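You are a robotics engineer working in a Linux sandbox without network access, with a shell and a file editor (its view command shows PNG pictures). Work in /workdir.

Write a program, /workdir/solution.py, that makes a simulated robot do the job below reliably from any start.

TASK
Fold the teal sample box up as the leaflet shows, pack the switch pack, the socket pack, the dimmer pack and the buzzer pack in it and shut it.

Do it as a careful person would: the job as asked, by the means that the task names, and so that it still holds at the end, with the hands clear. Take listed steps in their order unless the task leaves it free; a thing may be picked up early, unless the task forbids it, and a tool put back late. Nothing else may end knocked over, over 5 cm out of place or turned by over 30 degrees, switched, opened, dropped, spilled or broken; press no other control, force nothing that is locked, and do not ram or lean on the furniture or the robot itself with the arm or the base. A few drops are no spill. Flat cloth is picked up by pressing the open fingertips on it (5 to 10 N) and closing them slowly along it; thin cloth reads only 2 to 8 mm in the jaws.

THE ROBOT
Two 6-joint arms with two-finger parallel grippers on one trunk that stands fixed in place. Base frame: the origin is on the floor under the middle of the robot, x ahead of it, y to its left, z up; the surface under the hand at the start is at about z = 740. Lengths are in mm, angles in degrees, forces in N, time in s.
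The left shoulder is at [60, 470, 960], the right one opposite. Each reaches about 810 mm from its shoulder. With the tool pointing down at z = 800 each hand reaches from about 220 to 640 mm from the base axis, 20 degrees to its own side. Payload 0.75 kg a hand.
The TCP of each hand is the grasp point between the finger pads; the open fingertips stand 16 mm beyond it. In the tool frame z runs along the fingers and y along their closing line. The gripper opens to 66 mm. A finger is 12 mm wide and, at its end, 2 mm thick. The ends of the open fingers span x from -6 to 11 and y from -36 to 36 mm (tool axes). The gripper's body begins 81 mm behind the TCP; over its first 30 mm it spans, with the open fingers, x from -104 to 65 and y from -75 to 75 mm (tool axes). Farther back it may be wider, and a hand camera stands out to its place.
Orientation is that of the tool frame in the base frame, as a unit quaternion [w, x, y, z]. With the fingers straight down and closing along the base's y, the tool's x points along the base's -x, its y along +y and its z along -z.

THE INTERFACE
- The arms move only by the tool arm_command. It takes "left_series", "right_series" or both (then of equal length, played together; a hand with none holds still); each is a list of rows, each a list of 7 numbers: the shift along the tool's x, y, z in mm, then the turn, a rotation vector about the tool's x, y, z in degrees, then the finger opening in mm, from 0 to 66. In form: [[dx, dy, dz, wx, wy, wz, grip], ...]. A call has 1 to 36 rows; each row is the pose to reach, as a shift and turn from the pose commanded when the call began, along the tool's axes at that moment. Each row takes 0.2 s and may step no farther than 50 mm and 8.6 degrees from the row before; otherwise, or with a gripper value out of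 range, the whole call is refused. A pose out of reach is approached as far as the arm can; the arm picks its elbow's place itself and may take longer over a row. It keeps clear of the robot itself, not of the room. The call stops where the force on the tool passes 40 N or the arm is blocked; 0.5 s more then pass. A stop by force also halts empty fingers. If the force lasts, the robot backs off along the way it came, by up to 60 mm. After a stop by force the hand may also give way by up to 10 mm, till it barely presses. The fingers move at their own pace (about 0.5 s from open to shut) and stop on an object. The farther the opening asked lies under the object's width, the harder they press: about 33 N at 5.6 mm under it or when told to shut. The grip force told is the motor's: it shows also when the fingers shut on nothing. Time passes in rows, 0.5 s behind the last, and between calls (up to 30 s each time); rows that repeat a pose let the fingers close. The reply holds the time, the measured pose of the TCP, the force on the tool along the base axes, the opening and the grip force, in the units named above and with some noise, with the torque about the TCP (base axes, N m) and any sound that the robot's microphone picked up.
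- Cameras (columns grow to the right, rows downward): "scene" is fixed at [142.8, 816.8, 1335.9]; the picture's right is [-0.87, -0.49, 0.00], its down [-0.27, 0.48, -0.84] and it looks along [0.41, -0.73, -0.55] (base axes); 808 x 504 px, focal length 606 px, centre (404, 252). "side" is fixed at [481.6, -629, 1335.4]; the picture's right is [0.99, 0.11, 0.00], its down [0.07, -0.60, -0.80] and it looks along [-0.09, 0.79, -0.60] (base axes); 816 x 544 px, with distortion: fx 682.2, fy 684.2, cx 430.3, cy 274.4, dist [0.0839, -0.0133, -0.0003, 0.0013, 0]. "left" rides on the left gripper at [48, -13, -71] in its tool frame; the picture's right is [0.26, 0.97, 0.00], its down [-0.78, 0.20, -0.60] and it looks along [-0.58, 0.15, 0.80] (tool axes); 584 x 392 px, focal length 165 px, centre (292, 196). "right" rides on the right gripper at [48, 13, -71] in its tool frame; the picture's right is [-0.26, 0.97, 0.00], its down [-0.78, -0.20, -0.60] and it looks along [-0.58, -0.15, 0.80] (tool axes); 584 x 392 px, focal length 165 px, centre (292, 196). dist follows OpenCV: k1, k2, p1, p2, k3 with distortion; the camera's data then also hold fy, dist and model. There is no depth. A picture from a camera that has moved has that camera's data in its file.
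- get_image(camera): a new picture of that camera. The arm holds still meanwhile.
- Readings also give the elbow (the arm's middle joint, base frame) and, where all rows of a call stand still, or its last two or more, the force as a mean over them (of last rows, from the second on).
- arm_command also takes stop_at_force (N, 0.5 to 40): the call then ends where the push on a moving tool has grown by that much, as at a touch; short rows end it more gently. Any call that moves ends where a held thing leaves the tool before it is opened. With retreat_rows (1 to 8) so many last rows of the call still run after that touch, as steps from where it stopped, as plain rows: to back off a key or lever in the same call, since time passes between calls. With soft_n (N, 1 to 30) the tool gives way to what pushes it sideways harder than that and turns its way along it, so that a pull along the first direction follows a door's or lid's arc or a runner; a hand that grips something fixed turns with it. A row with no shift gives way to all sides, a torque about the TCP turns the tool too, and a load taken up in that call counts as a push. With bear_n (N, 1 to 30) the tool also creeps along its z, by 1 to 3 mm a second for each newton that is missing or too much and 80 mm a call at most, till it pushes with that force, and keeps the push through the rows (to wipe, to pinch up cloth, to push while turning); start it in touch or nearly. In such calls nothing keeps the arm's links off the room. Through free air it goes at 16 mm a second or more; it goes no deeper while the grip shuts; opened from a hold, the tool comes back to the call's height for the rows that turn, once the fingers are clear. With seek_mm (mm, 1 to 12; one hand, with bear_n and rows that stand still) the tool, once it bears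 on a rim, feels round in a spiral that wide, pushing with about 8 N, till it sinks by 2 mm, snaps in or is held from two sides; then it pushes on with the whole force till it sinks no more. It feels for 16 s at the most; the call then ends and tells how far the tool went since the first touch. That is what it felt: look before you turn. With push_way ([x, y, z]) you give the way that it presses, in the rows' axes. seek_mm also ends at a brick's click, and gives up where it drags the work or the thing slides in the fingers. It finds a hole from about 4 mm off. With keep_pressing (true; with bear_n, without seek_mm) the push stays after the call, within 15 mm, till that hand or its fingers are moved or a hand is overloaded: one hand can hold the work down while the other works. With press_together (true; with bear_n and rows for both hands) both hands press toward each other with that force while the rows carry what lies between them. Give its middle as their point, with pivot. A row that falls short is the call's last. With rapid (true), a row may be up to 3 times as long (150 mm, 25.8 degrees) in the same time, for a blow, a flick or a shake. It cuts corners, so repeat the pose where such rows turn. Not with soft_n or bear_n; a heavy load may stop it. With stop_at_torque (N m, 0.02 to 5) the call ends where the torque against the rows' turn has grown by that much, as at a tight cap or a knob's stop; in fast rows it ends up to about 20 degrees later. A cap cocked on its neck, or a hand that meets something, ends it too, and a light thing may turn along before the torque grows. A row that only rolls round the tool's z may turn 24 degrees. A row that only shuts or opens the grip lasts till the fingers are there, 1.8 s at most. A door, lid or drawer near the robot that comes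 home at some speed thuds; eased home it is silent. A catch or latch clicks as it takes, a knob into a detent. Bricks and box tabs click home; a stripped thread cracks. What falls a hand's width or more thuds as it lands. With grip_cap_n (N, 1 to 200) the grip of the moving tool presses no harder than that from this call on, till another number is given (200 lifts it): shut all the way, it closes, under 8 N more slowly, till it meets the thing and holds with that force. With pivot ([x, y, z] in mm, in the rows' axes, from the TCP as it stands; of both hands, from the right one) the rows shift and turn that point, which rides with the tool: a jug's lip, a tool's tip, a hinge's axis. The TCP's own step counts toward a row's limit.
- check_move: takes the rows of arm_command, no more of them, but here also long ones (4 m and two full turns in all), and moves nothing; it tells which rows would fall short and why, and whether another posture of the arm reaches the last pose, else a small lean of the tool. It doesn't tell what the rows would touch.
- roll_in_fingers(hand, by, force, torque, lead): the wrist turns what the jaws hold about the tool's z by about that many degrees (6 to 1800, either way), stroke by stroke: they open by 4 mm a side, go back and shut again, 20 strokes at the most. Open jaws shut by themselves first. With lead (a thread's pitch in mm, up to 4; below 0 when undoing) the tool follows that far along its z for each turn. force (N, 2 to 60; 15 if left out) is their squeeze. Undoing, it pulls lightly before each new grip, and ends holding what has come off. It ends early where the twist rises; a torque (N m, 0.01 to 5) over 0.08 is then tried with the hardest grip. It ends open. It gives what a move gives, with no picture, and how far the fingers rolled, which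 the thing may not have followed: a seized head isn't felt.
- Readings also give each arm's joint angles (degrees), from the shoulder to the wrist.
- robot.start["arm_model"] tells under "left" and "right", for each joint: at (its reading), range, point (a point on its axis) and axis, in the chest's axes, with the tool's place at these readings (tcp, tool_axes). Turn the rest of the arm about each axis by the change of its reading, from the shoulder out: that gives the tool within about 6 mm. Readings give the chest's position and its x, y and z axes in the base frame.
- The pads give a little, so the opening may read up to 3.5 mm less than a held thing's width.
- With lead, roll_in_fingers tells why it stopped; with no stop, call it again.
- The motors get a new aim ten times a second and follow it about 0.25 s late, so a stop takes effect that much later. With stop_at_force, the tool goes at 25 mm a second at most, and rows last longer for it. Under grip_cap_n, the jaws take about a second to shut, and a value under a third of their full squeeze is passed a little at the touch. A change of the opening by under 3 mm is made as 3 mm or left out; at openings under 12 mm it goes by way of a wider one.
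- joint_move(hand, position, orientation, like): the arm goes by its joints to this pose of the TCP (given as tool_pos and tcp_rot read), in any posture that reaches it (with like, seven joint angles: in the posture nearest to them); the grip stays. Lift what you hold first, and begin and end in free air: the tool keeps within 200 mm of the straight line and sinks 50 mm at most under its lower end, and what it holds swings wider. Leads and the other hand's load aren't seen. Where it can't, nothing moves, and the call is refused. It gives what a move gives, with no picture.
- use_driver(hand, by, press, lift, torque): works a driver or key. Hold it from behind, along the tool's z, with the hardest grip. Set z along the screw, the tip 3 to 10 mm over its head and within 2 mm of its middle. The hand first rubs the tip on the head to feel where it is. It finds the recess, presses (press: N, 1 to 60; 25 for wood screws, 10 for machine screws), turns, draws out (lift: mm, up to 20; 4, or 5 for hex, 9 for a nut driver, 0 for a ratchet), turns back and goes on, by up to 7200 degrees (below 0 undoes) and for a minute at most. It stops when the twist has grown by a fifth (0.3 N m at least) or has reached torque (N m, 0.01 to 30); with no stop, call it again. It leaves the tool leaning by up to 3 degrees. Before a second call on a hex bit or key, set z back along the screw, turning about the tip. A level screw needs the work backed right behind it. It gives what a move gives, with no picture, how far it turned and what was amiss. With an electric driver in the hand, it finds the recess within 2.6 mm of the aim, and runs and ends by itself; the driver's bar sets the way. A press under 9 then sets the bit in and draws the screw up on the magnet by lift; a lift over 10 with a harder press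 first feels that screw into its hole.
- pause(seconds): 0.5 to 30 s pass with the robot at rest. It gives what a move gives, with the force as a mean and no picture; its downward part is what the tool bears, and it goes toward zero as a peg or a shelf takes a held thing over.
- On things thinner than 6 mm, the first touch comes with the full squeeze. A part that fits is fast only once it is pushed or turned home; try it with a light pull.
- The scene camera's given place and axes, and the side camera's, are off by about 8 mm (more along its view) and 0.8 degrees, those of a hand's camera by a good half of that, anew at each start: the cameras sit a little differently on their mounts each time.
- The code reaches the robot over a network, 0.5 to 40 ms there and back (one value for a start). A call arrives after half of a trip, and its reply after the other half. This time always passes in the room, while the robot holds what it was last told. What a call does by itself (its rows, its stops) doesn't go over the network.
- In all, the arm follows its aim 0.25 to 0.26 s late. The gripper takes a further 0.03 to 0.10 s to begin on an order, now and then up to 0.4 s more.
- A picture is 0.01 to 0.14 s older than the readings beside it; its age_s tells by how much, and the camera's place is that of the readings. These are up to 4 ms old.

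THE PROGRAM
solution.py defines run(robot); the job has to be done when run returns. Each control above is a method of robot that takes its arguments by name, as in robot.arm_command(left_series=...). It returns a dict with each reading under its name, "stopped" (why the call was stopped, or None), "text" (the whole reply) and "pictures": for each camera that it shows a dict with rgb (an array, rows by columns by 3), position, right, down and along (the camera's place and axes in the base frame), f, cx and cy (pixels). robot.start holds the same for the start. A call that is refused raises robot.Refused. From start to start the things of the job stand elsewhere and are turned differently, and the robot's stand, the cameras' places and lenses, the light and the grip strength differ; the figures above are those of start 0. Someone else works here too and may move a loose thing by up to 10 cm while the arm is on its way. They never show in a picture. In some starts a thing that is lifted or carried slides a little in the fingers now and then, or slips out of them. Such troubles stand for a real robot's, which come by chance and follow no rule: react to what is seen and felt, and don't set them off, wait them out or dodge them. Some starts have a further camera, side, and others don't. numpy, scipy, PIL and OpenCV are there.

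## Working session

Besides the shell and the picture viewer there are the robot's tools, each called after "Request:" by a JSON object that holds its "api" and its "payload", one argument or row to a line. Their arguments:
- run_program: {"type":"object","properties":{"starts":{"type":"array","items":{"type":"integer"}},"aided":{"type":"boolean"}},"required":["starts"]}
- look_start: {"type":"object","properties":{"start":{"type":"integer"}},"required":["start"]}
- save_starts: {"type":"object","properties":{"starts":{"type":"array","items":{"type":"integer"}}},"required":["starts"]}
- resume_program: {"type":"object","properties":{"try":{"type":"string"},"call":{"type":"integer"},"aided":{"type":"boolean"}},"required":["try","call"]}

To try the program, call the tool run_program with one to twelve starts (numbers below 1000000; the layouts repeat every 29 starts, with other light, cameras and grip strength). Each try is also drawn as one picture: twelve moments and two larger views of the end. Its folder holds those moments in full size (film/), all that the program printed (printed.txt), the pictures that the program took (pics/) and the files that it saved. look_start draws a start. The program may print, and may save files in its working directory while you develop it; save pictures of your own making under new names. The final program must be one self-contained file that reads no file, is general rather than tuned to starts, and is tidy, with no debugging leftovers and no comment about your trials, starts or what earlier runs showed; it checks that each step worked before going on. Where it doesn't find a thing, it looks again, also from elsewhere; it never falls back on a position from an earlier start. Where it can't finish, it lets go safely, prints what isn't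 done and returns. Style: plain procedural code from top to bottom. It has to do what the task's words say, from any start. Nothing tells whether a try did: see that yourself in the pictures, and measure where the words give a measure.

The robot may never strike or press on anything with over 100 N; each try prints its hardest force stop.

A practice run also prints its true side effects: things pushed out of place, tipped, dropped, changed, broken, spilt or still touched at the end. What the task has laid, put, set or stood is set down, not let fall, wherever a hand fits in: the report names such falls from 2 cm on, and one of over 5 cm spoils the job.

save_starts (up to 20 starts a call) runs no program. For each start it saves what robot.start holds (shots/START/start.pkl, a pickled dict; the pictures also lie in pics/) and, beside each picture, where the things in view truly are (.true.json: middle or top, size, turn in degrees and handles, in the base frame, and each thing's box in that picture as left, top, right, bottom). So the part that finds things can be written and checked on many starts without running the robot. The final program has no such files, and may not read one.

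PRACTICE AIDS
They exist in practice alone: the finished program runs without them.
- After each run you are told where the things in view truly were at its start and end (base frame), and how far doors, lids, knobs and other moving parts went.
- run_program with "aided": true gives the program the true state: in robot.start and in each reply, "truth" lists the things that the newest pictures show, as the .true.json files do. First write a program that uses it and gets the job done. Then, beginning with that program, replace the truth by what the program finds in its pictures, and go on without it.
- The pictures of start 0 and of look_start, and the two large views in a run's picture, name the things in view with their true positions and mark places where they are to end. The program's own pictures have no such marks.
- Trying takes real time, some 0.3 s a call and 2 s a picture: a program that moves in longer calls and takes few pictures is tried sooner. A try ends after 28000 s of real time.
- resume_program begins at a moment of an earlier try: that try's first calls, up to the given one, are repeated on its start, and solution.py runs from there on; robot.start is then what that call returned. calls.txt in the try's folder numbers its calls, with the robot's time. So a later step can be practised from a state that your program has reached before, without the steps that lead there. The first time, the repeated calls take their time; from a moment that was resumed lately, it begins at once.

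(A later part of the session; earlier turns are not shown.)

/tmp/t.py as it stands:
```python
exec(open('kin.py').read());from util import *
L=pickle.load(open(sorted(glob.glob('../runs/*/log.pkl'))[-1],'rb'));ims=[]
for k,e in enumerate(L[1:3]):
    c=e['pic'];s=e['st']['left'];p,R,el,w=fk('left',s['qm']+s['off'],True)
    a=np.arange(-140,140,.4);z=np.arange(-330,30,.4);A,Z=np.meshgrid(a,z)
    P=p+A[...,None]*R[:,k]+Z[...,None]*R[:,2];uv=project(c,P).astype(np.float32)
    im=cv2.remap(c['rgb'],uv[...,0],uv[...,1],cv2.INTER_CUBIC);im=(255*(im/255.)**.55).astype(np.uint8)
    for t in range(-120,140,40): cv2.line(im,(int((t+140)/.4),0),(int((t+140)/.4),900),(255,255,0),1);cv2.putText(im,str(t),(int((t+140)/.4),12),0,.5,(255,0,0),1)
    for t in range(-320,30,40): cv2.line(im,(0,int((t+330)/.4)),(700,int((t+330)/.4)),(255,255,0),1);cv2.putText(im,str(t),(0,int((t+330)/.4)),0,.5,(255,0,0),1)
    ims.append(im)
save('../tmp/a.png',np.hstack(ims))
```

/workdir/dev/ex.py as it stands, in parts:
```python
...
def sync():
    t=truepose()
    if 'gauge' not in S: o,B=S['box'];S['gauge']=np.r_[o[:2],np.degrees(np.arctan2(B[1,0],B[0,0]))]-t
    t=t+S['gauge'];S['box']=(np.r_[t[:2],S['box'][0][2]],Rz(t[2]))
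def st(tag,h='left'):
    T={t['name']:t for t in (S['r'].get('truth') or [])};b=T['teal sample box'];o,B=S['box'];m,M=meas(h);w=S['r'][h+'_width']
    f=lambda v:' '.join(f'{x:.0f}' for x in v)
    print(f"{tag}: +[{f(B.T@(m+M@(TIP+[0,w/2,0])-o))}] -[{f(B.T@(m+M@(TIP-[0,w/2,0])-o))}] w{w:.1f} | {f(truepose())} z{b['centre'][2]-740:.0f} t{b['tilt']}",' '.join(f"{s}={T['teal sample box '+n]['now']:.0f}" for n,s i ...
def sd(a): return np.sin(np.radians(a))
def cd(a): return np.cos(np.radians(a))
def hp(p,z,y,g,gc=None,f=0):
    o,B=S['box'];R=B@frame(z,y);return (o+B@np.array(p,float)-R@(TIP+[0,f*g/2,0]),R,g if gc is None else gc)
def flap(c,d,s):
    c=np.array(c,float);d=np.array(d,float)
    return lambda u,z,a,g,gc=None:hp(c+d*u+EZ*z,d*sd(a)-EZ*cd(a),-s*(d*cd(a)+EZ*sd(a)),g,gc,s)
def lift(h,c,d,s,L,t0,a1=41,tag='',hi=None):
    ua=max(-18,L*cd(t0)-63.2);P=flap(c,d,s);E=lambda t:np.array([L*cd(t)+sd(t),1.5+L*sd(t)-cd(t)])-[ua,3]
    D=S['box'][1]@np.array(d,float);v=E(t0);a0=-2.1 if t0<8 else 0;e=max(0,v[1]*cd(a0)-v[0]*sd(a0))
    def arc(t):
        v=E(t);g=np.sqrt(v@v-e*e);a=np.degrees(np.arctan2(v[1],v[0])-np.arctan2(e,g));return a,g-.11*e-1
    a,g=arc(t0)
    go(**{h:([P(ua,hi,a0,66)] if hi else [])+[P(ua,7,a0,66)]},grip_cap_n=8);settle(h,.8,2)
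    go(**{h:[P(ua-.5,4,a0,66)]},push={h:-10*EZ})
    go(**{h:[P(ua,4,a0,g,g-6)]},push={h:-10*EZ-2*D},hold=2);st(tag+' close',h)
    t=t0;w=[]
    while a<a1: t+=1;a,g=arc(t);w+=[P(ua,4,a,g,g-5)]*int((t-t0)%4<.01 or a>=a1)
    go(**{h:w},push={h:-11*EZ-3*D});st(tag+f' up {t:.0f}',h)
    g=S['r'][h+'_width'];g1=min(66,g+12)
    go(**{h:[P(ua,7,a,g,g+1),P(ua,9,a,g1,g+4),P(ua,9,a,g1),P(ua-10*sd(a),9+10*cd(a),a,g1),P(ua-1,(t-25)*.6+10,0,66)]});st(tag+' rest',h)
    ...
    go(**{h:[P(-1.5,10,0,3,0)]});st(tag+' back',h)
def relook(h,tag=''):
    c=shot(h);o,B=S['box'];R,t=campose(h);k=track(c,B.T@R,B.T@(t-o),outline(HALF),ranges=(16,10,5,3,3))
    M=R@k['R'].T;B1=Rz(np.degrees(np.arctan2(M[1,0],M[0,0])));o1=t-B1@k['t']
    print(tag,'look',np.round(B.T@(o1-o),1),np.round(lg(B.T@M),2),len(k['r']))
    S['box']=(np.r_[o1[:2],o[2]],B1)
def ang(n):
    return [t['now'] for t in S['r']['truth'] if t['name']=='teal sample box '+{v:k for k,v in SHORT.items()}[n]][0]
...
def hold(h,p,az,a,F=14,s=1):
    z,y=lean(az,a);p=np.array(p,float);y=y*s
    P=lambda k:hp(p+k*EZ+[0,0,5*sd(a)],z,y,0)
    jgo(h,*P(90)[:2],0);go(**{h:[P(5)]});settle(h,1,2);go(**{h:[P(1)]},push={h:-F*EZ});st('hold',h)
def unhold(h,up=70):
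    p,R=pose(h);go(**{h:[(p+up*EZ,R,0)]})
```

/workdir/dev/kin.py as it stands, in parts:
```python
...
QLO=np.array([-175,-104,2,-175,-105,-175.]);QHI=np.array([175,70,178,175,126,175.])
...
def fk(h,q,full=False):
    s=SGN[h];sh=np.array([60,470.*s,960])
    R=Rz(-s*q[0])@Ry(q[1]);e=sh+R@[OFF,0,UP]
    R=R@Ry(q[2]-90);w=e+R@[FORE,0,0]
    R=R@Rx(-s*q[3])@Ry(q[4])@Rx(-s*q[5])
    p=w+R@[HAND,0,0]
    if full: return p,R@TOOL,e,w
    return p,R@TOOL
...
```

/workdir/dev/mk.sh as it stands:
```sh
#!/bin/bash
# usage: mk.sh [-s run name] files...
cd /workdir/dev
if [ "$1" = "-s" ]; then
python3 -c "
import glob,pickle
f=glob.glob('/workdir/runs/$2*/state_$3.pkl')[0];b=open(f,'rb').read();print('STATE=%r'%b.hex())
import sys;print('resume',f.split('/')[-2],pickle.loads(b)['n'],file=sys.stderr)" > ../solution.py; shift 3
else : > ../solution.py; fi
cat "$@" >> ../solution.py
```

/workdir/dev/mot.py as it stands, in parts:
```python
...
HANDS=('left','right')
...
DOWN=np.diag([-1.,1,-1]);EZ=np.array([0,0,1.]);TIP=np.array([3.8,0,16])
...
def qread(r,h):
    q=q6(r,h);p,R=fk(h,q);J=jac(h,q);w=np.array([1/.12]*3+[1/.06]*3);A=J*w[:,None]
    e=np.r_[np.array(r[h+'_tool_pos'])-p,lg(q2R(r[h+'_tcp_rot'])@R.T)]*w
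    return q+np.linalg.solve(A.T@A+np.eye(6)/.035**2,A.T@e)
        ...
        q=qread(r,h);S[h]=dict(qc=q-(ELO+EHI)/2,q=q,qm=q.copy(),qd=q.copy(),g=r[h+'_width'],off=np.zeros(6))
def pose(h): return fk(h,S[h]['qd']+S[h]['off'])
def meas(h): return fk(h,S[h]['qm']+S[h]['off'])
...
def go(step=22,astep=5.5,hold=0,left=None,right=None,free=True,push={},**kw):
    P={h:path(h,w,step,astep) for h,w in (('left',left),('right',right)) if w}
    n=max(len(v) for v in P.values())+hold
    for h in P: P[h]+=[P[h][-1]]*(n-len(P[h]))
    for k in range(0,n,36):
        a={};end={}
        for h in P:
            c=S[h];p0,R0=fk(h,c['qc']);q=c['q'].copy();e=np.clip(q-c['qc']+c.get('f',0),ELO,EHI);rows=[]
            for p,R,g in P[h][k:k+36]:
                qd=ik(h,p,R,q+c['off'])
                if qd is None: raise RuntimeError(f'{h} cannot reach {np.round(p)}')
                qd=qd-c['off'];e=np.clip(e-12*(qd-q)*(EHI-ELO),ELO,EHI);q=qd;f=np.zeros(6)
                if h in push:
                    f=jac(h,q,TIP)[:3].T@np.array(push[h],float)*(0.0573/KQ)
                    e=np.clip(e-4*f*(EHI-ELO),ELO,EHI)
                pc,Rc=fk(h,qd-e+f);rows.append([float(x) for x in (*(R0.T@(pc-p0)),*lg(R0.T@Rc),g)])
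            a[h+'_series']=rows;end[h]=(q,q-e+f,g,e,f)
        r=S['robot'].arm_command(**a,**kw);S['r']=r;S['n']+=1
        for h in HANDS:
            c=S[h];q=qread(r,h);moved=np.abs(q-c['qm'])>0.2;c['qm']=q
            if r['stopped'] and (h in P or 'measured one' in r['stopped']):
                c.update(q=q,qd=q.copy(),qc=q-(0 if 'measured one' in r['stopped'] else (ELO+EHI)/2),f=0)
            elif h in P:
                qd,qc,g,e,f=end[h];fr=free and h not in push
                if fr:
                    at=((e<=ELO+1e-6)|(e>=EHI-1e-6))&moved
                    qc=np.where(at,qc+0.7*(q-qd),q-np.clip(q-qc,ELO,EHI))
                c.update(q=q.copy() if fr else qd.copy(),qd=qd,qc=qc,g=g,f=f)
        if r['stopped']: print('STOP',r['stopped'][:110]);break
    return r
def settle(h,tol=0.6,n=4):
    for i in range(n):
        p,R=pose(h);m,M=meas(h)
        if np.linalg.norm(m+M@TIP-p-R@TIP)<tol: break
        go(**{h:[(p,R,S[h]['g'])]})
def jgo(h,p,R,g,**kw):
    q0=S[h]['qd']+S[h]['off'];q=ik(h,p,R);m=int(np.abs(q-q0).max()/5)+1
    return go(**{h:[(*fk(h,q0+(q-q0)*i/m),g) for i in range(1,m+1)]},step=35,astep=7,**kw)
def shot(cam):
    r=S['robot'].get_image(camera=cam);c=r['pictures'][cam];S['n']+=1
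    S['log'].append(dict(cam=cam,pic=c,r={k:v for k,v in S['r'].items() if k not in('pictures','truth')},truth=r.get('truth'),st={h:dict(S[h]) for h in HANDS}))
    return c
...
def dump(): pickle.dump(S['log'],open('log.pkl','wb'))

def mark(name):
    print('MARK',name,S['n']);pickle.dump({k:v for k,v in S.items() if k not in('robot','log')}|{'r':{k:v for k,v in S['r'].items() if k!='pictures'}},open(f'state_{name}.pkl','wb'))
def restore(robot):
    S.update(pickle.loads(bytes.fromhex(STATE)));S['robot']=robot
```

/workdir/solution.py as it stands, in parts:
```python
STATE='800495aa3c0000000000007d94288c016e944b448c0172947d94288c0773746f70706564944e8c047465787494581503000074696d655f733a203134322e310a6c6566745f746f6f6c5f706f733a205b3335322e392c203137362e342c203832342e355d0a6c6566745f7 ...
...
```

View /workdir/tmp/a.png

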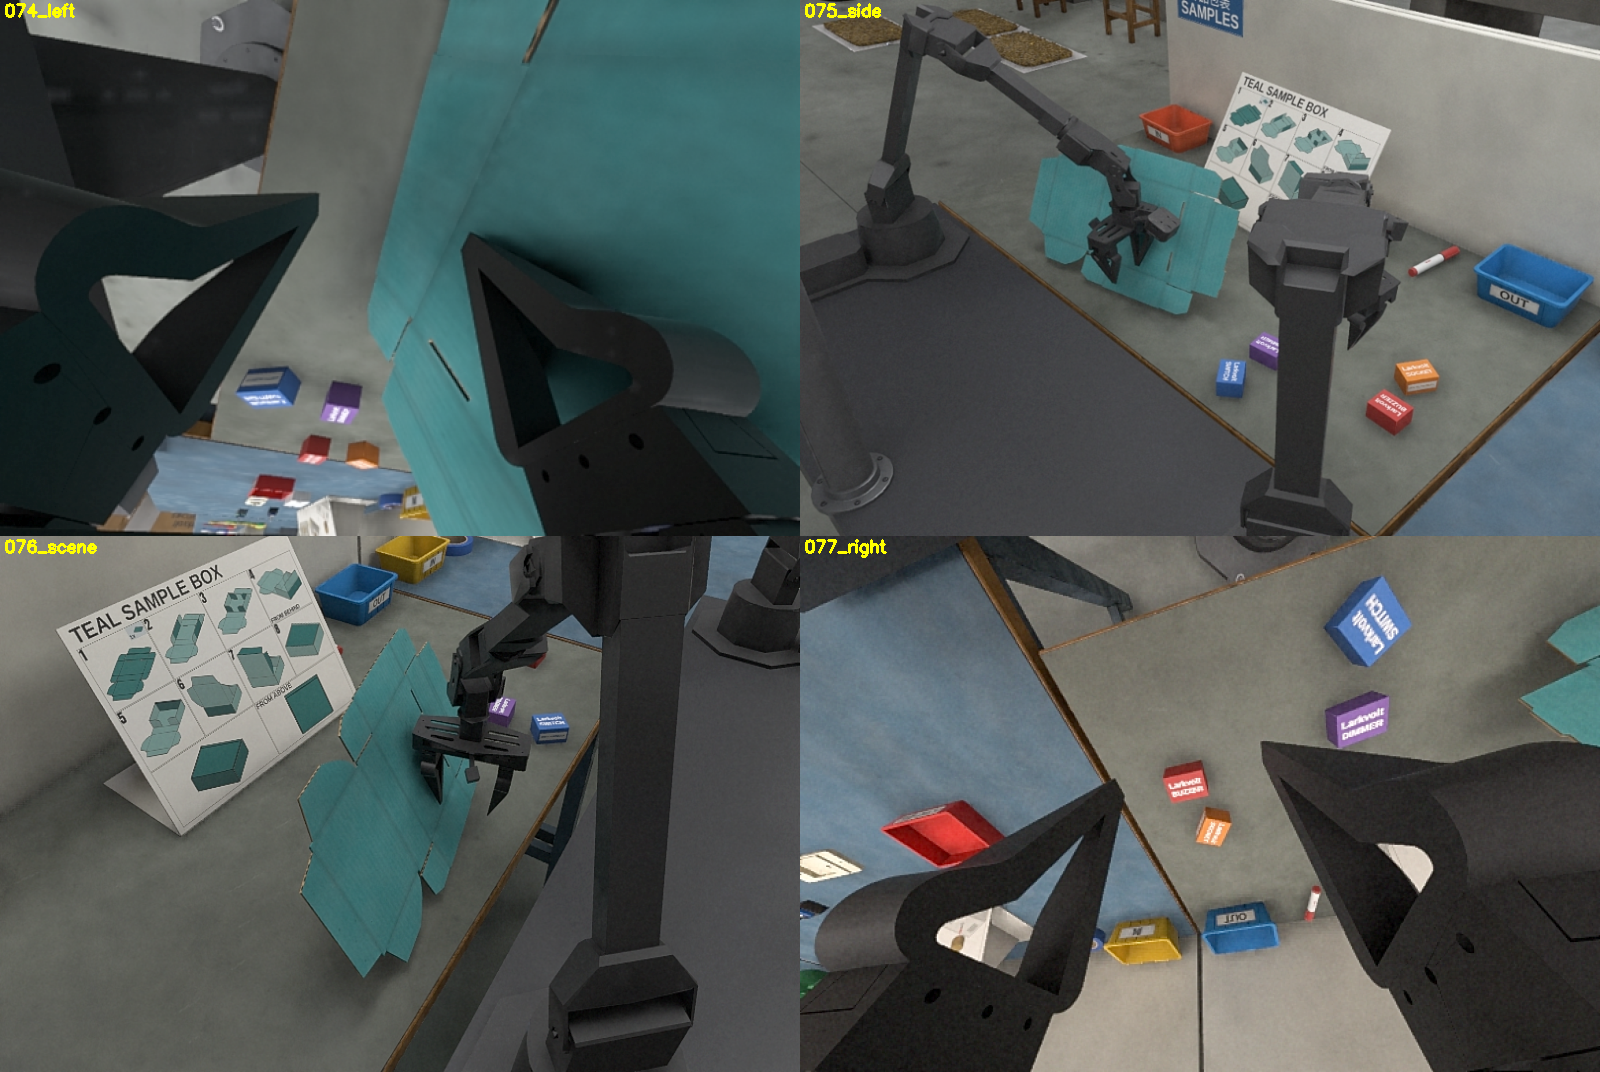

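```bash
cd /workdir/dev; rm ../tmp/a.png; python3 - < /tmp/t.py && echo ok
```

```text
ok
```

View /workdir/tmp/a.png

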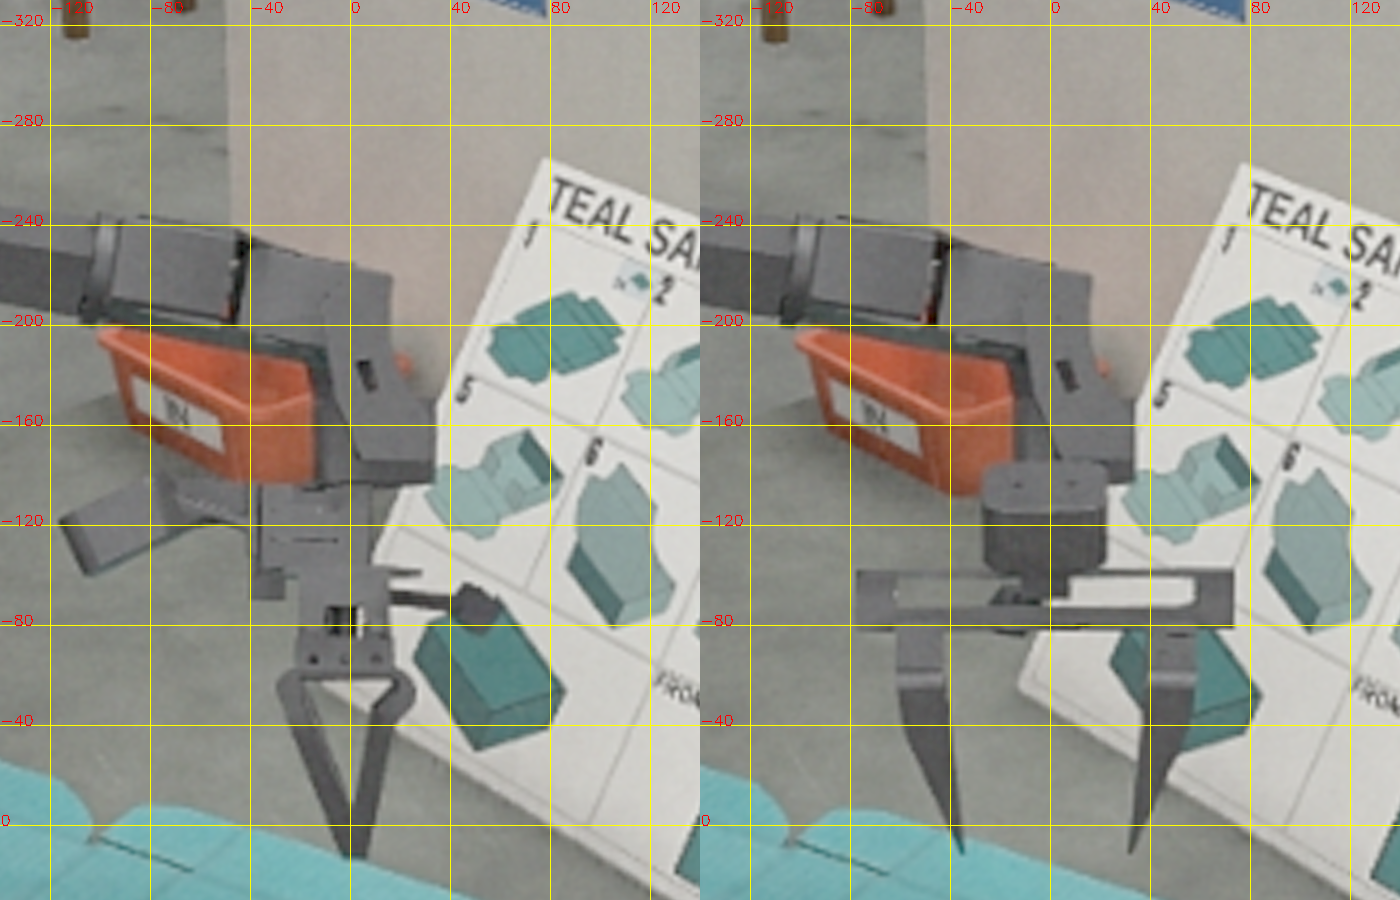

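```bash
cd /workdir
cd dev; python3 - <<'EOF'
s=open('mot.py').read()
s=s.replace("def pose(h):",'''BODY=np.array([[0,y,-90,23] for y in (-60,-30,0,30,60)]+[[50,0,-84,24],[-90,0,-120,34],[-55,0,-125,27],[-10,0,-120,33],[0,0,-160,37],[0,0,-200,35]],float)
FING=np.array([[3,2,8,7],[1,7,-12,13],[0,13,-34,20],[0,17,-58,26]],float)
def spheres(h,q,g):
    p,R,e,w=fk(h,q,True);f=FING+[0,g/2,0,0];T=np.vstack([f,f*[1,-1,1,1],BODY])
    return np.vstack([np.c_[p+T[:,:3]@R.T,T[:,3]],[[*(w+(e-w)*t),31] for t in (.15,.3,.45,.6,.8,1)]])
def gaps(a,b):
    hh=(np.linalg.norm(a[:,None,:3]-b[None,:,:3],axis=2)-a[:,None,3]-b[None,:,3]).min()
    return hh,(np.hypot(np.maximum(a[:,0]-200,0),np.maximum(a[:,2]-835,0))-a[:,3]).min()
def pose(h):''')
s=s.replace("                qd=qd-c['off'];e=","""                ot=HANDS[h=='left'];gp=gaps(spheres(h,qd,min(g,66)),spheres(ot,S[ot]['qd']+S[ot]['off'],S[ot]['g']))
                if (len(P)==1 and gp[0]<0) or gp[1]<0 or (qd<QLO).any() or (qd>QHI).any(): raise RuntimeError(f'{h} at {np.round(p)} gaps {np.round(gp)} q {np.round(qd)}')
                qd=qd-c['off'];e=""")
s=s.replace("qc+0.7*(q-qd)","qc+0.7*np.clip(q-qd,-.5,.5)")
s=s.replace("            c=S[h];q=qread(r,h);","            c=S[h];q=qread(r,h);\n            if h in P and not r['stopped'] and np.abs(q-end[h][0]).max()>4: print('SHORT',h,np.round(q-end[h][0],1),r['text'][-200:])\n            ")
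open('mot.py','w').write(s)
EOF
cat > dry.py <<'EOF'
# dry run of solution.py against a perfect robot (kinematics only); usage: dry.py  (needs embedded STATE)
import runpy,numpy as np,copy,os
os.chdir('/tmp');G=runpy.run_path('/workdir/solution.py');g=G['run'].__globals__
class Rb:
    def arm_command(s,**a):
        S=g['S'];r=dict(S['r']);r['stopped']=None;r['text']=''
        for h in ('left','right'):
            if h+'_series' in a:
                rows=np.array(a[h+'_series']);d=np.diff(np.vstack([np.zeros(7),rows]),axis=0)
                if np.linalg.norm(d[:,:3],axis=1).max()>50: print('long row')
                p0,R0=g['fk'](h,S[h]['qc']);w=rows[-1];q=g['ik'](h,p0+R0@w[:3],R0@g['rv'](w[3:6]),S[h]['qc'])+(g['ELO']+g['EHI'])/2;p,R=g['fk'](h,q)
                x=g['Rot'].from_matrix(R).as_quat();r.update({h+'_tool_pos':list(p),h+'_tcp_rot':[x[3],*x[:3]],h+'_joint angles':list(np.insert(q,2,0)),h+'_width':w[6]})
        return r
    def pause(s,**a): return g['S']['r']
for n in ('shot','relook','mark','dump','st','sync'): g[n]=lambda *a,**k:None
G['run'](Rb());print('dry ok')
EOF
cat > e1.py <<'EOF'
def run(robot):
    restore(robot)
    try:
        h='left';c,d,s,L=[-84,0,0],[-1,0,0],-1,50.2;sync()
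        Bp=lambda u,z:hp(np.array(c)+np.array(d)*u+EZ*z+[0,25,0],-EZ,[-1,0,0],66,None,1)
        go(left=[(pose('left')[0]+[0,0,40],pose('left')[1],66)]);jgo(h,*Bp(36,110))
        hold('right',[0,-105,3],-125,38,s=-1)
        go(left=[Bp(36,70),Bp(36,30)]);st('at')
        go(left=[Bp(15,32),Bp(1.5,38)]);st('90')
        for t in (120,140,155,165,175):
            go(left=[Bp(40*cd(x)+1.5*sd(x),1.5+40*sd(x)-1.5*cd(x)) for x in (t-10,t)]);st(str(t));print(S['r']['left_ft_force'])
        shot('side');shot('left')
        go(left=[Bp(40*cd(x),1.5+40*sd(x)) for x in (160,140,120,100,80,60)]+[Bp(30,70)]);st('free');mark('LS')
        print(np.round(pose('right')[1],1))
    finally: dump()
EOF
./mk.sh -s 020 LS kin.py mot.py cal.py ex.py e1.py; python3 dry.py 2>&1 | tail -5
```

```text
[-2.1, 2.1, -8.5]
[[-0.3 -0.9  0.2]
 [-0.7  0.3  0.6]
 [-0.6 -0.  -0.8]]
dry okresume 020_start16 68
```

Request:
{"api": "resume_program", "payload": {
  "try": "020_start16",
  "call": 68,
  "aided": true
}}

```text
start 16: the program crashed; ended at 158 s after 7 calls; force stops 0; side effects: none; picture: runs/024_start16/film.png
truly, at the start (base frame, mm): teal sample box middle [423.0, 178.0, 741.0], turned 14.0 degrees; switch pack middle [312.0, -122.0, 755.0], turned -141.0 degrees; teal sample box inside top [422.0, 179.0, 743.0], turned 14.0 degrees; socket pack middle [529.0, -322.0, 755.0], turned -31.0 degrees; dimmer pack middle [405.0, -119.0, 755.0], turned 99.0 degrees; buzzer pack middle [434.0, -339.0, 755.0], turned 89.0 degrees; teal sample box left front ear middle [340.0, 59.0, 741.0], turned to -0.0 degrees (shut 90.0, open 0.0); teal sample box left side middle [317.0, 151.0, 741.0], turned to -0.0 degrees (shut 90.0, open 0.0); teal sample box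 front wall middle [446.0, 86.0, 741.0], turned to -0.0 degrees (shut 90.0, open 0.0); teal sample box left back ear middle [294.0, 242.0, 741.0], turned to 0.0 degrees (shut 90.0, open 0.0); teal sample box wall top middle [453.0, 59.0, 741.0], turned to -0.0 degrees (shut 90.0, open 0.0); teal sample box inner wall middle [460.0, 32.0, 741.0], turned to -0.0 degrees (shut 90.0, open 0.0); teal sample box back wall middle [399.0, 269.0, 741.0], turned to -0.0 degrees (shut 90.0, open 0.0); teal sample box left lid wing middle [282.0, 334.0, 741.0], turned to 0.0 degrees (shut 90.0, open 0.0); teal sample box right front ear middle [552.0, 113.0, 741.0], turned to -0.0 degrees (shut 90.0, open 0.0); teal sample box right side middle [528.0, 205.0, 741.0], turned to -0.0 degrees (shut 90.0, open 0.0)
truly, at the end (base frame, mm): teal sample box middle [448.0, 202.0, 742.0], turned 16.0 degrees; switch pack middle [312.0, -122.0, 755.0], turned -141.0 degrees; teal sample box inside top [447.0, 204.0, 743.0], turned 16.0 degrees; socket pack middle [529.0, -322.0, 755.0], turned -31.0 degrees; dimmer pack middle [405.0, -119.0, 755.0], turned 99.0 degrees; buzzer pack middle [434.0, -339.0, 755.0], turned 89.0 degrees; teal sample box wall top middle [482.0, 84.0, 742.0], turned to -0.0 degrees (shut 90.0, open 0.0); teal sample box front wall middle [474.0, 112.0, 742.0], turned to -0.0 degrees (shut 90.0, open 0.0); teal sample box inner wall middle [490.0, 57.0, 742.0], turned to -0.0 degrees (shut 90.0, open 0.0); teal sample box left front ear middle [381.0, 84.0, 763.0], turned to -0.0 degrees (shut 90.0, open 0.0); teal sample box left side middle [354.0, 175.0, 763.0], turned to 57.4 degrees (shut 90.0, open 0.0); teal sample box right front ear middle [579.0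, 142.0, 742.0], turned to 0.1 degrees (shut 90.0, open 0.0); teal sample box left back ear middle [328.0, 265.0, 763.0], turned to 0.2 degrees (shut 90.0, open 0.0); teal sample box right side middle [552.0, 233.0, 742.0], turned to 0.8 degrees (shut 90.0, open 0.0); teal sample box back wall middle [421.0, 293.0, 741.0], turned to 0.0 degrees (shut 90.0, open 0.0); teal sample box left lid wing middle [301.0, 353.0, 742.0], turned to 0.2 degrees (shut 90.0, open 0.0)
truly, parts that move: teal sample box left front ear turns from 90 (shut) to 0 (open) degrees: -0 at the start, -0 to -0 on the way, -0 at the end; teal sample box left side turns from 90 (shut) to 0 (open) degrees: -0 at the start, -0 to 57.4 on the way, 57.4 at the end; teal sample box front wall turns from 90 (shut) to 0 (open) degrees: -0 at the start, -0 to -0 on the way, -0 at the end; teal sample box left back ear turns from 90 (shut) to 0 (open) degrees: 0 at the start, 0 to 0.2 on the way, 0.2 at the end; teal sample box wall top turns from 90 (shut) to 0 (open) degrees: -0 at the start, -0 to -0 on the way, -0 at the end; teal sample box inner wall turns from 90 (shut) to 0 (open) degrees: -0 at the start, -0 to -0 on the way, -0 at the end; teal sample box back wall turns from 90 (shut) to 0 (open) degrees: -0 at the start, -0 to -0 on the way, 0 at the end; teal sample box left lid wing turns from 90 (shut) to 0 (open) degrees: 0 at the start, 0 to 0.2 on the way, 0.2 at the end
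Traceback (most recent call last):
  File "solution.py", line 311, in run
    hold('right',[0,-105,3],-125,38,s=-1)
    ~~~~^^^^^^^^^^^^^^^^^^^^^^^^^^^^^^^^^
  File "solution.py", line 302, in hold
    jgo(h,*P(90)[:2],0);go(**{h:[P(5)]});settle(h,1,2);go(**{h:[P(1)]},push={h:-F*EZ});st('hold',h)
                                                       ~~^^^^^^^^^^^^^^^^^^^^^^^^^^^^^
  File "solution.py", line 101, in go
    r=S['robot'].arm_command(**a,**kw);S['r']=r;S['n']+=1
Refused: row 1 steps farther than a row can; nothing moved
```

```bash
cd /workdir/dev; python3 - <<'EOF'
s=open('mot.py').read()
s=s.replace("for k in range(0,n,36):","for k in range(0,n,30):").replace("P[h][k:k+36]","P[h][k:k+30]")
s=s.replace("        r=S['robot'].arm_command(**a,**kw)","""        A={x:np.vstack([[0]*6+[v[0][6]],v]) for x,v in a.items()}
        m=np.ceil(np.max([np.maximum(np.linalg.norm(np.diff(v[:,:3],axis=0),axis=1)/46,np.linalg.norm(np.diff(v[:,3:6],axis=0),axis=1)/8.2) for v in A.values()],0)+1e-9).astype(int)
        a={x:[(v[i]+(v[i+1]-v[i])*j/m[i]).tolist() for i in range(len(m)) for j in range(1,m[i]+1)] for x,v in A.items()}
        r=S['robot'].arm_command(**a,**kw)""")
open('mot.py','w').write(s)
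EOF
./mk.sh -s 020 LS kin.py mot.py cal.py ex.py e1.py; python3 dry.py 2>&1 | tail -1
```

```text
dry okresume 020_start16 68
```

Request:
{"api": "resume_program", "payload": {
  "try": "020_start16",
  "call": 68,
  "aided": true
}}

```text
start 16: the program ran to its end; ended at 169 s after 18 calls; force stops 2, the hardest at 40 N; side effects: none; picture: runs/025_start16/film.png
truly, at the start (base frame, mm): teal sample box middle [423.0, 178.0, 741.0], turned 14.0 degrees; switch pack middle [312.0, -122.0, 755.0], turned -141.0 degrees; teal sample box inside top [422.0, 179.0, 743.0], turned 14.0 degrees; socket pack middle [529.0, -322.0, 755.0], turned -31.0 degrees; dimmer pack middle [405.0, -119.0, 755.0], turned 99.0 degrees; buzzer pack middle [434.0, -339.0, 755.0], turned 89.0 degrees; teal sample box left front ear middle [340.0, 59.0, 741.0], turned to -0.0 degrees (shut 90.0, open 0.0); teal sample box left side middle [317.0, 151.0, 741.0], turned to -0.0 degrees (shut 90.0, open 0.0); teal sample box front wall middle [446.0, 86.0, 741.0], turned to -0.0 degrees (shut 90.0, open 0.0); teal sample box left back ear middle [294.0, 242.0, 741.0], turned to 0.0 degrees (shut 90.0, open 0.0); teal sample box wall top middle [453.0, 59.0, 741.0], turned to -0.0 degrees (shut 90.0, open 0.0); teal sample box inner wall middle [460.0, 32.0, 741.0], turned to -0.0 degrees (shut 90.0, open 0.0); teal sample box back wall middle [399.0, 269.0, 741.0], turned to -0.0 degrees (shut 90.0, open 0.0); teal sample box left lid wing middle [282.0, 334.0, 741.0], turned to 0.0 degrees (shut 90.0, open 0.0); teal sample box right front ear middle [552.0, 113.0, 741.0], turned to -0.0 degrees (shut 90.0, open 0.0); teal sample box right side middle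 [528.0, 205.0, 741.0], turned to -0.0 degrees (shut 90.0, open 0.0)
truly, at the end (base frame, mm): teal sample box middle [461.0, 203.0, 742.0], turned 16.0 degrees; switch pack middle [312.0, -122.0, 755.0], turned -141.0 degrees; teal sample box inside top [461.0, 205.0, 743.0], turned 16.0 degrees; socket pack middle [529.0, -322.0, 755.0], turned -31.0 degrees; dimmer pack middle [405.0, -119.0, 755.0], turned 99.0 degrees; buzzer pack middle [434.0, -339.0, 755.0], turned 89.0 degrees; teal sample box wall top middle [495.0, 85.0, 742.0], turned to 0.2 degrees (shut 90.0, open 0.0); teal sample box front wall middle [487.0, 113.0, 742.0], turned to -0.0 degrees (shut 90.0, open 0.0); teal sample box inner wall middle [502.0, 58.0, 742.0], turned to 0.0 degrees (shut 90.0, open 0.0); teal sample box left side middle [376.0, 179.0, 766.0], turned to 81.0 degrees (shut 90.0, open 0.0); teal sample box left front ear middle [399.0, 87.0, 766.0], turned to -6.4 degrees (shut 90.0, open 0.0); teal sample box left back ear middle [348.0, 268.0, 766.0], turned to -6.4 degrees (shut 90.0, open 0.0); teal sample box right front ear middle [592.0, 142.0, 742.0], turned to 1.0 degrees (shut 90.0, open 0.0); teal sample box back wall middle [435.0, 294.0, 742.0], turned to -0.0 degrees (shut 90.0, open 0.0); teal sample box right side middle [566.0, 233.0, 742.0], turned to 0.8 degrees (shut 90.0, open 0.0); teal sample box left lid wing middle [316.0, 355.0, 742.0], turned to 0.2 degrees (shut 90.0, open 0.0)
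truly, parts that move: teal sample box left front ear turns from 90 (shut) to 0 (open) degrees: -0 at the start, -21.9 to -0 on the way, -6.4 at the end; teal sample box left side turns from 90 (shut) to 0 (open) degrees: -0 at the start, -0 to 146.1 on the way, 81 at the end; teal sample box front wall turns from 90 (shut) to 0 (open) degrees: -0 at the start, -0 to 0.9 on the way, -0 at the end; teal sample box left back ear turns from 90 (shut) to 0 (open) degrees: 0 at the start, -22.2 to 0.2 on the way, -6.4 at the end; teal sample box wall top turns from 90 (shut) to 0 (open) degrees: -0 at the start, -0 to 0.2 on the way, 0.2 at the end; teal sample box inner wall turns from 90 (shut) to 0 (open) degrees: -0 at the start, -0 to -0 on the way, 0 at the end; teal sample box back wall turns from 90 (shut) to 0 (open) degrees: -0 at the start, -0.8 to 0.1 on the way, -0 at the end; teal sample box left lid wing turns from 90 (shut) to 0 (open) degrees: 0 at the start, 0 to 0.2 on the way, 0.2 at the end
hold: +[-3 -108 5] -[-3 -108 5] w0.0 | 448 202 16 z2 t0 LS=57 RS=1
at: +[-119 26 30] -[-53 26 31] w65.5 | 448 202 16 z2 t0 LS=57 RS=1
90: +[-88 26 36] -[-22 25 36] w65.9 | 448 202 16 z2 t0 LS=86 RS=1
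120: +[-68 25 35] -[-2 25 35] w65.9 | 448 202 16 z3 t1 LS=118 RS=1 RF=1 FW=1 BW=-1
[-17.1, 7.6, 1.3]
140: +[-55 24 31] -[11 23 31] w65.9 | 448 202 16 z1 t0 LS=136 RS=1 LF=-1 RF=1 LB=-1
[-17.8, 8.0, 7.1]
STOP stopped in row 2 (left hand): the force on the tool passed its limit at 40 N (the readings are from after the 
155: +[-53 24 28] -[13 22 28] w65.9 | 448 202 16 z1 t0 LS=141 RS=1 LF=-10 RF=1 LB=-9
[-4.4, 2.8, 3.5]
165: +[-46 21 26] -[20 20 27] w65.9 | 452 201 16 z1 t0 LS=144 RS=1 LF=-14 RF=1 LB=-14
[-22.0, 11.8, 19.5]
STOP stopped in row 2 (left hand): the force on the tool passed its limit at 40 N (the readings are from after the 
175: +[-44 21 26] -[22 19 26] w65.9 | 454 200 16 z1 t0 LS=146 RS=1 LF=-22 RF=1 LB=-22
[-4.3, 3.8, 3.5]
free: +[-109 21 75] -[-44 21 76] w65.5 | 461 203 16 z2 t0 LS=81 RS=1 LF=-6 RF=1 LB=-6
MARK LS 86
[[-0.3 -0.9  0.2]
 [-0.8  0.3  0.6]
 [-0.6 -0.  -0.8]]
```

```bash
cd /workdir
cd dev; python3 - <<'EOF'
s=open('ex.py').read()
a=s.index('def lift(');b=s.index('def relook')
s=s[:a]+'''def fold_path(L,t0,t1):
    ua=max(L*cd(t0)+sd(t0)*(1.5-.114*L)-(63.2 if t0<12 else 61),-L-4);a=-2.1 if t0<8 else 0;r=np.linspace(1,L,50);out=[];t=t0
    while True:
        X=r*cd(t)+1.5*sd(t)-ua;Z=r*sd(t)-1.5*cd(t)-1.5+(t<12)*.5
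        if not out: e0=max(0,Z[-1]*cd(a)-X[-1]*sd(a))
        elif t-a<60: a=np.degrees(np.arctan2(Z[-1],X[-1])-np.arcsin(e0/np.hypot(X[-1],Z[-1])))
        else: a+=np.clip(min(40,np.degrees(np.arctan2(Z[33],X[33])))-a,-2,1)
        e=Z*cd(a)-X*sd(a);g=(X*cd(a)+Z*sd(a)-.114*e)[e>=min(0,e.max())].max()-1
        out.append((t,a,g))
        if t>=t1 or a>41: return ua,out
        t+=1
def cycle(h,c,d,s,L,t0,t1,tag='',hi=None):
    ua,path=fold_path(L,t0,t1);P=flap(c,d,s);D=S['box'][1]@np.array(d,float);_,a0,g=path[0];big=path[-1][0]>95
    go(**{h:([P(ua,hi,a0,66)] if hi else [])+[P(ua,7,a0,66)]},grip_cap_n=14 if big else 8);settle(h,.8,2)
    go(**{h:[P(ua-.5,4,a0,66)]},push={h:-10*EZ})
    go(**{h:[P(ua,4,a0,g,g-5)]},push={h:-10*EZ-2*D},hold=2);st(tag+f' close {g:.0f}',h)
    way=path[:0:-4][::-1];t,a,g=way[-1]
    go(**{h:[P(ua,4,a,g,max(0,g-4)) for t,a,g in way]},push={h:-(16 if big else 11)*EZ-3*D});st(tag+f' up {t:.0f} {g:.0f}',h)
    back=[w for w in way[::-2] if w[0]>.55*t+3];t,a,g=back[-1];g1=min(66,g+10)
    go(**{h:[P(ua,4,a,g) for t,a,g in back]},push={h:-8*EZ})
    go(**{h:[P(ua,8,a,g,min(66,g+2)),P(ua,9,a,g1),P(ua-10*sd(a),9+10*cd(a),a,g1),P(ua,L*sd(t)+12,0,66)]});st(tag+' rest',h)
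'''+s[b:]
open('ex.py','w').write(s)
EOF
cat > e1.py <<'EOF'
def run(robot):
    restore(robot)
    try:
        h='left';c,d,s,L=[84,15,0],[1,0,0],-1,50.2;sync();P=flap(c,d,s)
        unhold('right');jgo('right',np.array([330,-300,950.]),DOWN,66)
        go(left=[P(-13,80,0,66)]);sync()
        for k,t1 in enumerate((60,90,122,136)):
            cycle(h,c,d,s,L,max(0,ang('RS')),t1);sync();mark(f'r{k}')
        shot('left');shot('side')
    finally: dump()
EOF
sed -i 's/^for n in (.shot/g["ang"]=lambda n,it=iter([0,28,46,68]*5):next(it)\n&/' dry.py
./mk.sh -s 025 LS kin.py mot.py cal.py ex.py e1.py; python3 dry.py 2>&1 | tail -3; python3 - <<'EOF'
exec(open('kin.py').read());exec(open('mot.py').read());exec(open('ex.py').read())
for L,t0,t1 in ((50.2,0,60),(50.2,28,90),(50.2,46,122),(50.2,68,136),(42,68,175)):
    ua,p=fold_path(L,t0,t1);print(round(ua),[tuple(int(x) for x in w) for w in p[::-10][::-1]])
EOF
```

```text
dry ok
-13 [(4, 0, 62), (14, 8, 61), (24, 16, 61), (34, 24, 59), (44, 32, 58), (54, 41, 57)]
-19 [(36, 5, 59), (46, 12, 57), (56, 19, 55), (66, 26, 52), (76, 34, 49), (86, 41, 46)]
-29 [(52, 3, 58), (62, 8, 54), (72, 13, 50), (82, 22, 48), (92, 32, 46), (102, 40, 42), (112, 40, 34), (122, 40, 25)]
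-46 [(76, 8, 60), (86, 18, 59), (96, 28, 56), (106, 38, 52), (116, 40, 44), (126, 40, 37), (136, 40, 31)]
-46 [(75, 7, 58), (85, 17, 56), (95, 27, 54), (105, 33, 49), (115, 35, 43), (125, 36, 37), (135, 36, 32), (145, 34, 27), (155, 29, 22), (165, 21, 18), (175, 8, 16)]resume 025_start16 86
```

```bash
cd /workdir; ls dev; wc -l dev/*.py
```

```text
cal.py
dry.py
e1.py
ex.py
fit1.py
fit2.py
kin.py
lib0.py
maps.py
mk.sh
mont.py
mot.py
plot.py
util.py
v1.py
v2.py
v3.py
v4.py
  105 dev/cal.py
   17 dev/dry.py
   10 dev/e1.py
   57 dev/ex.py
   31 dev/fit1.py
   20 dev/fit2.py
   39 dev/kin.py
   38 dev/lib0.py
   17 dev/maps.py
   14 dev/mont.py
  105 dev/mot.py
   15 dev/plot.py
   25 dev/util.py
   64 dev/v1.py
   20 dev/v2.py
   44 dev/v3.py
   38 dev/v4.py
  659 total
```

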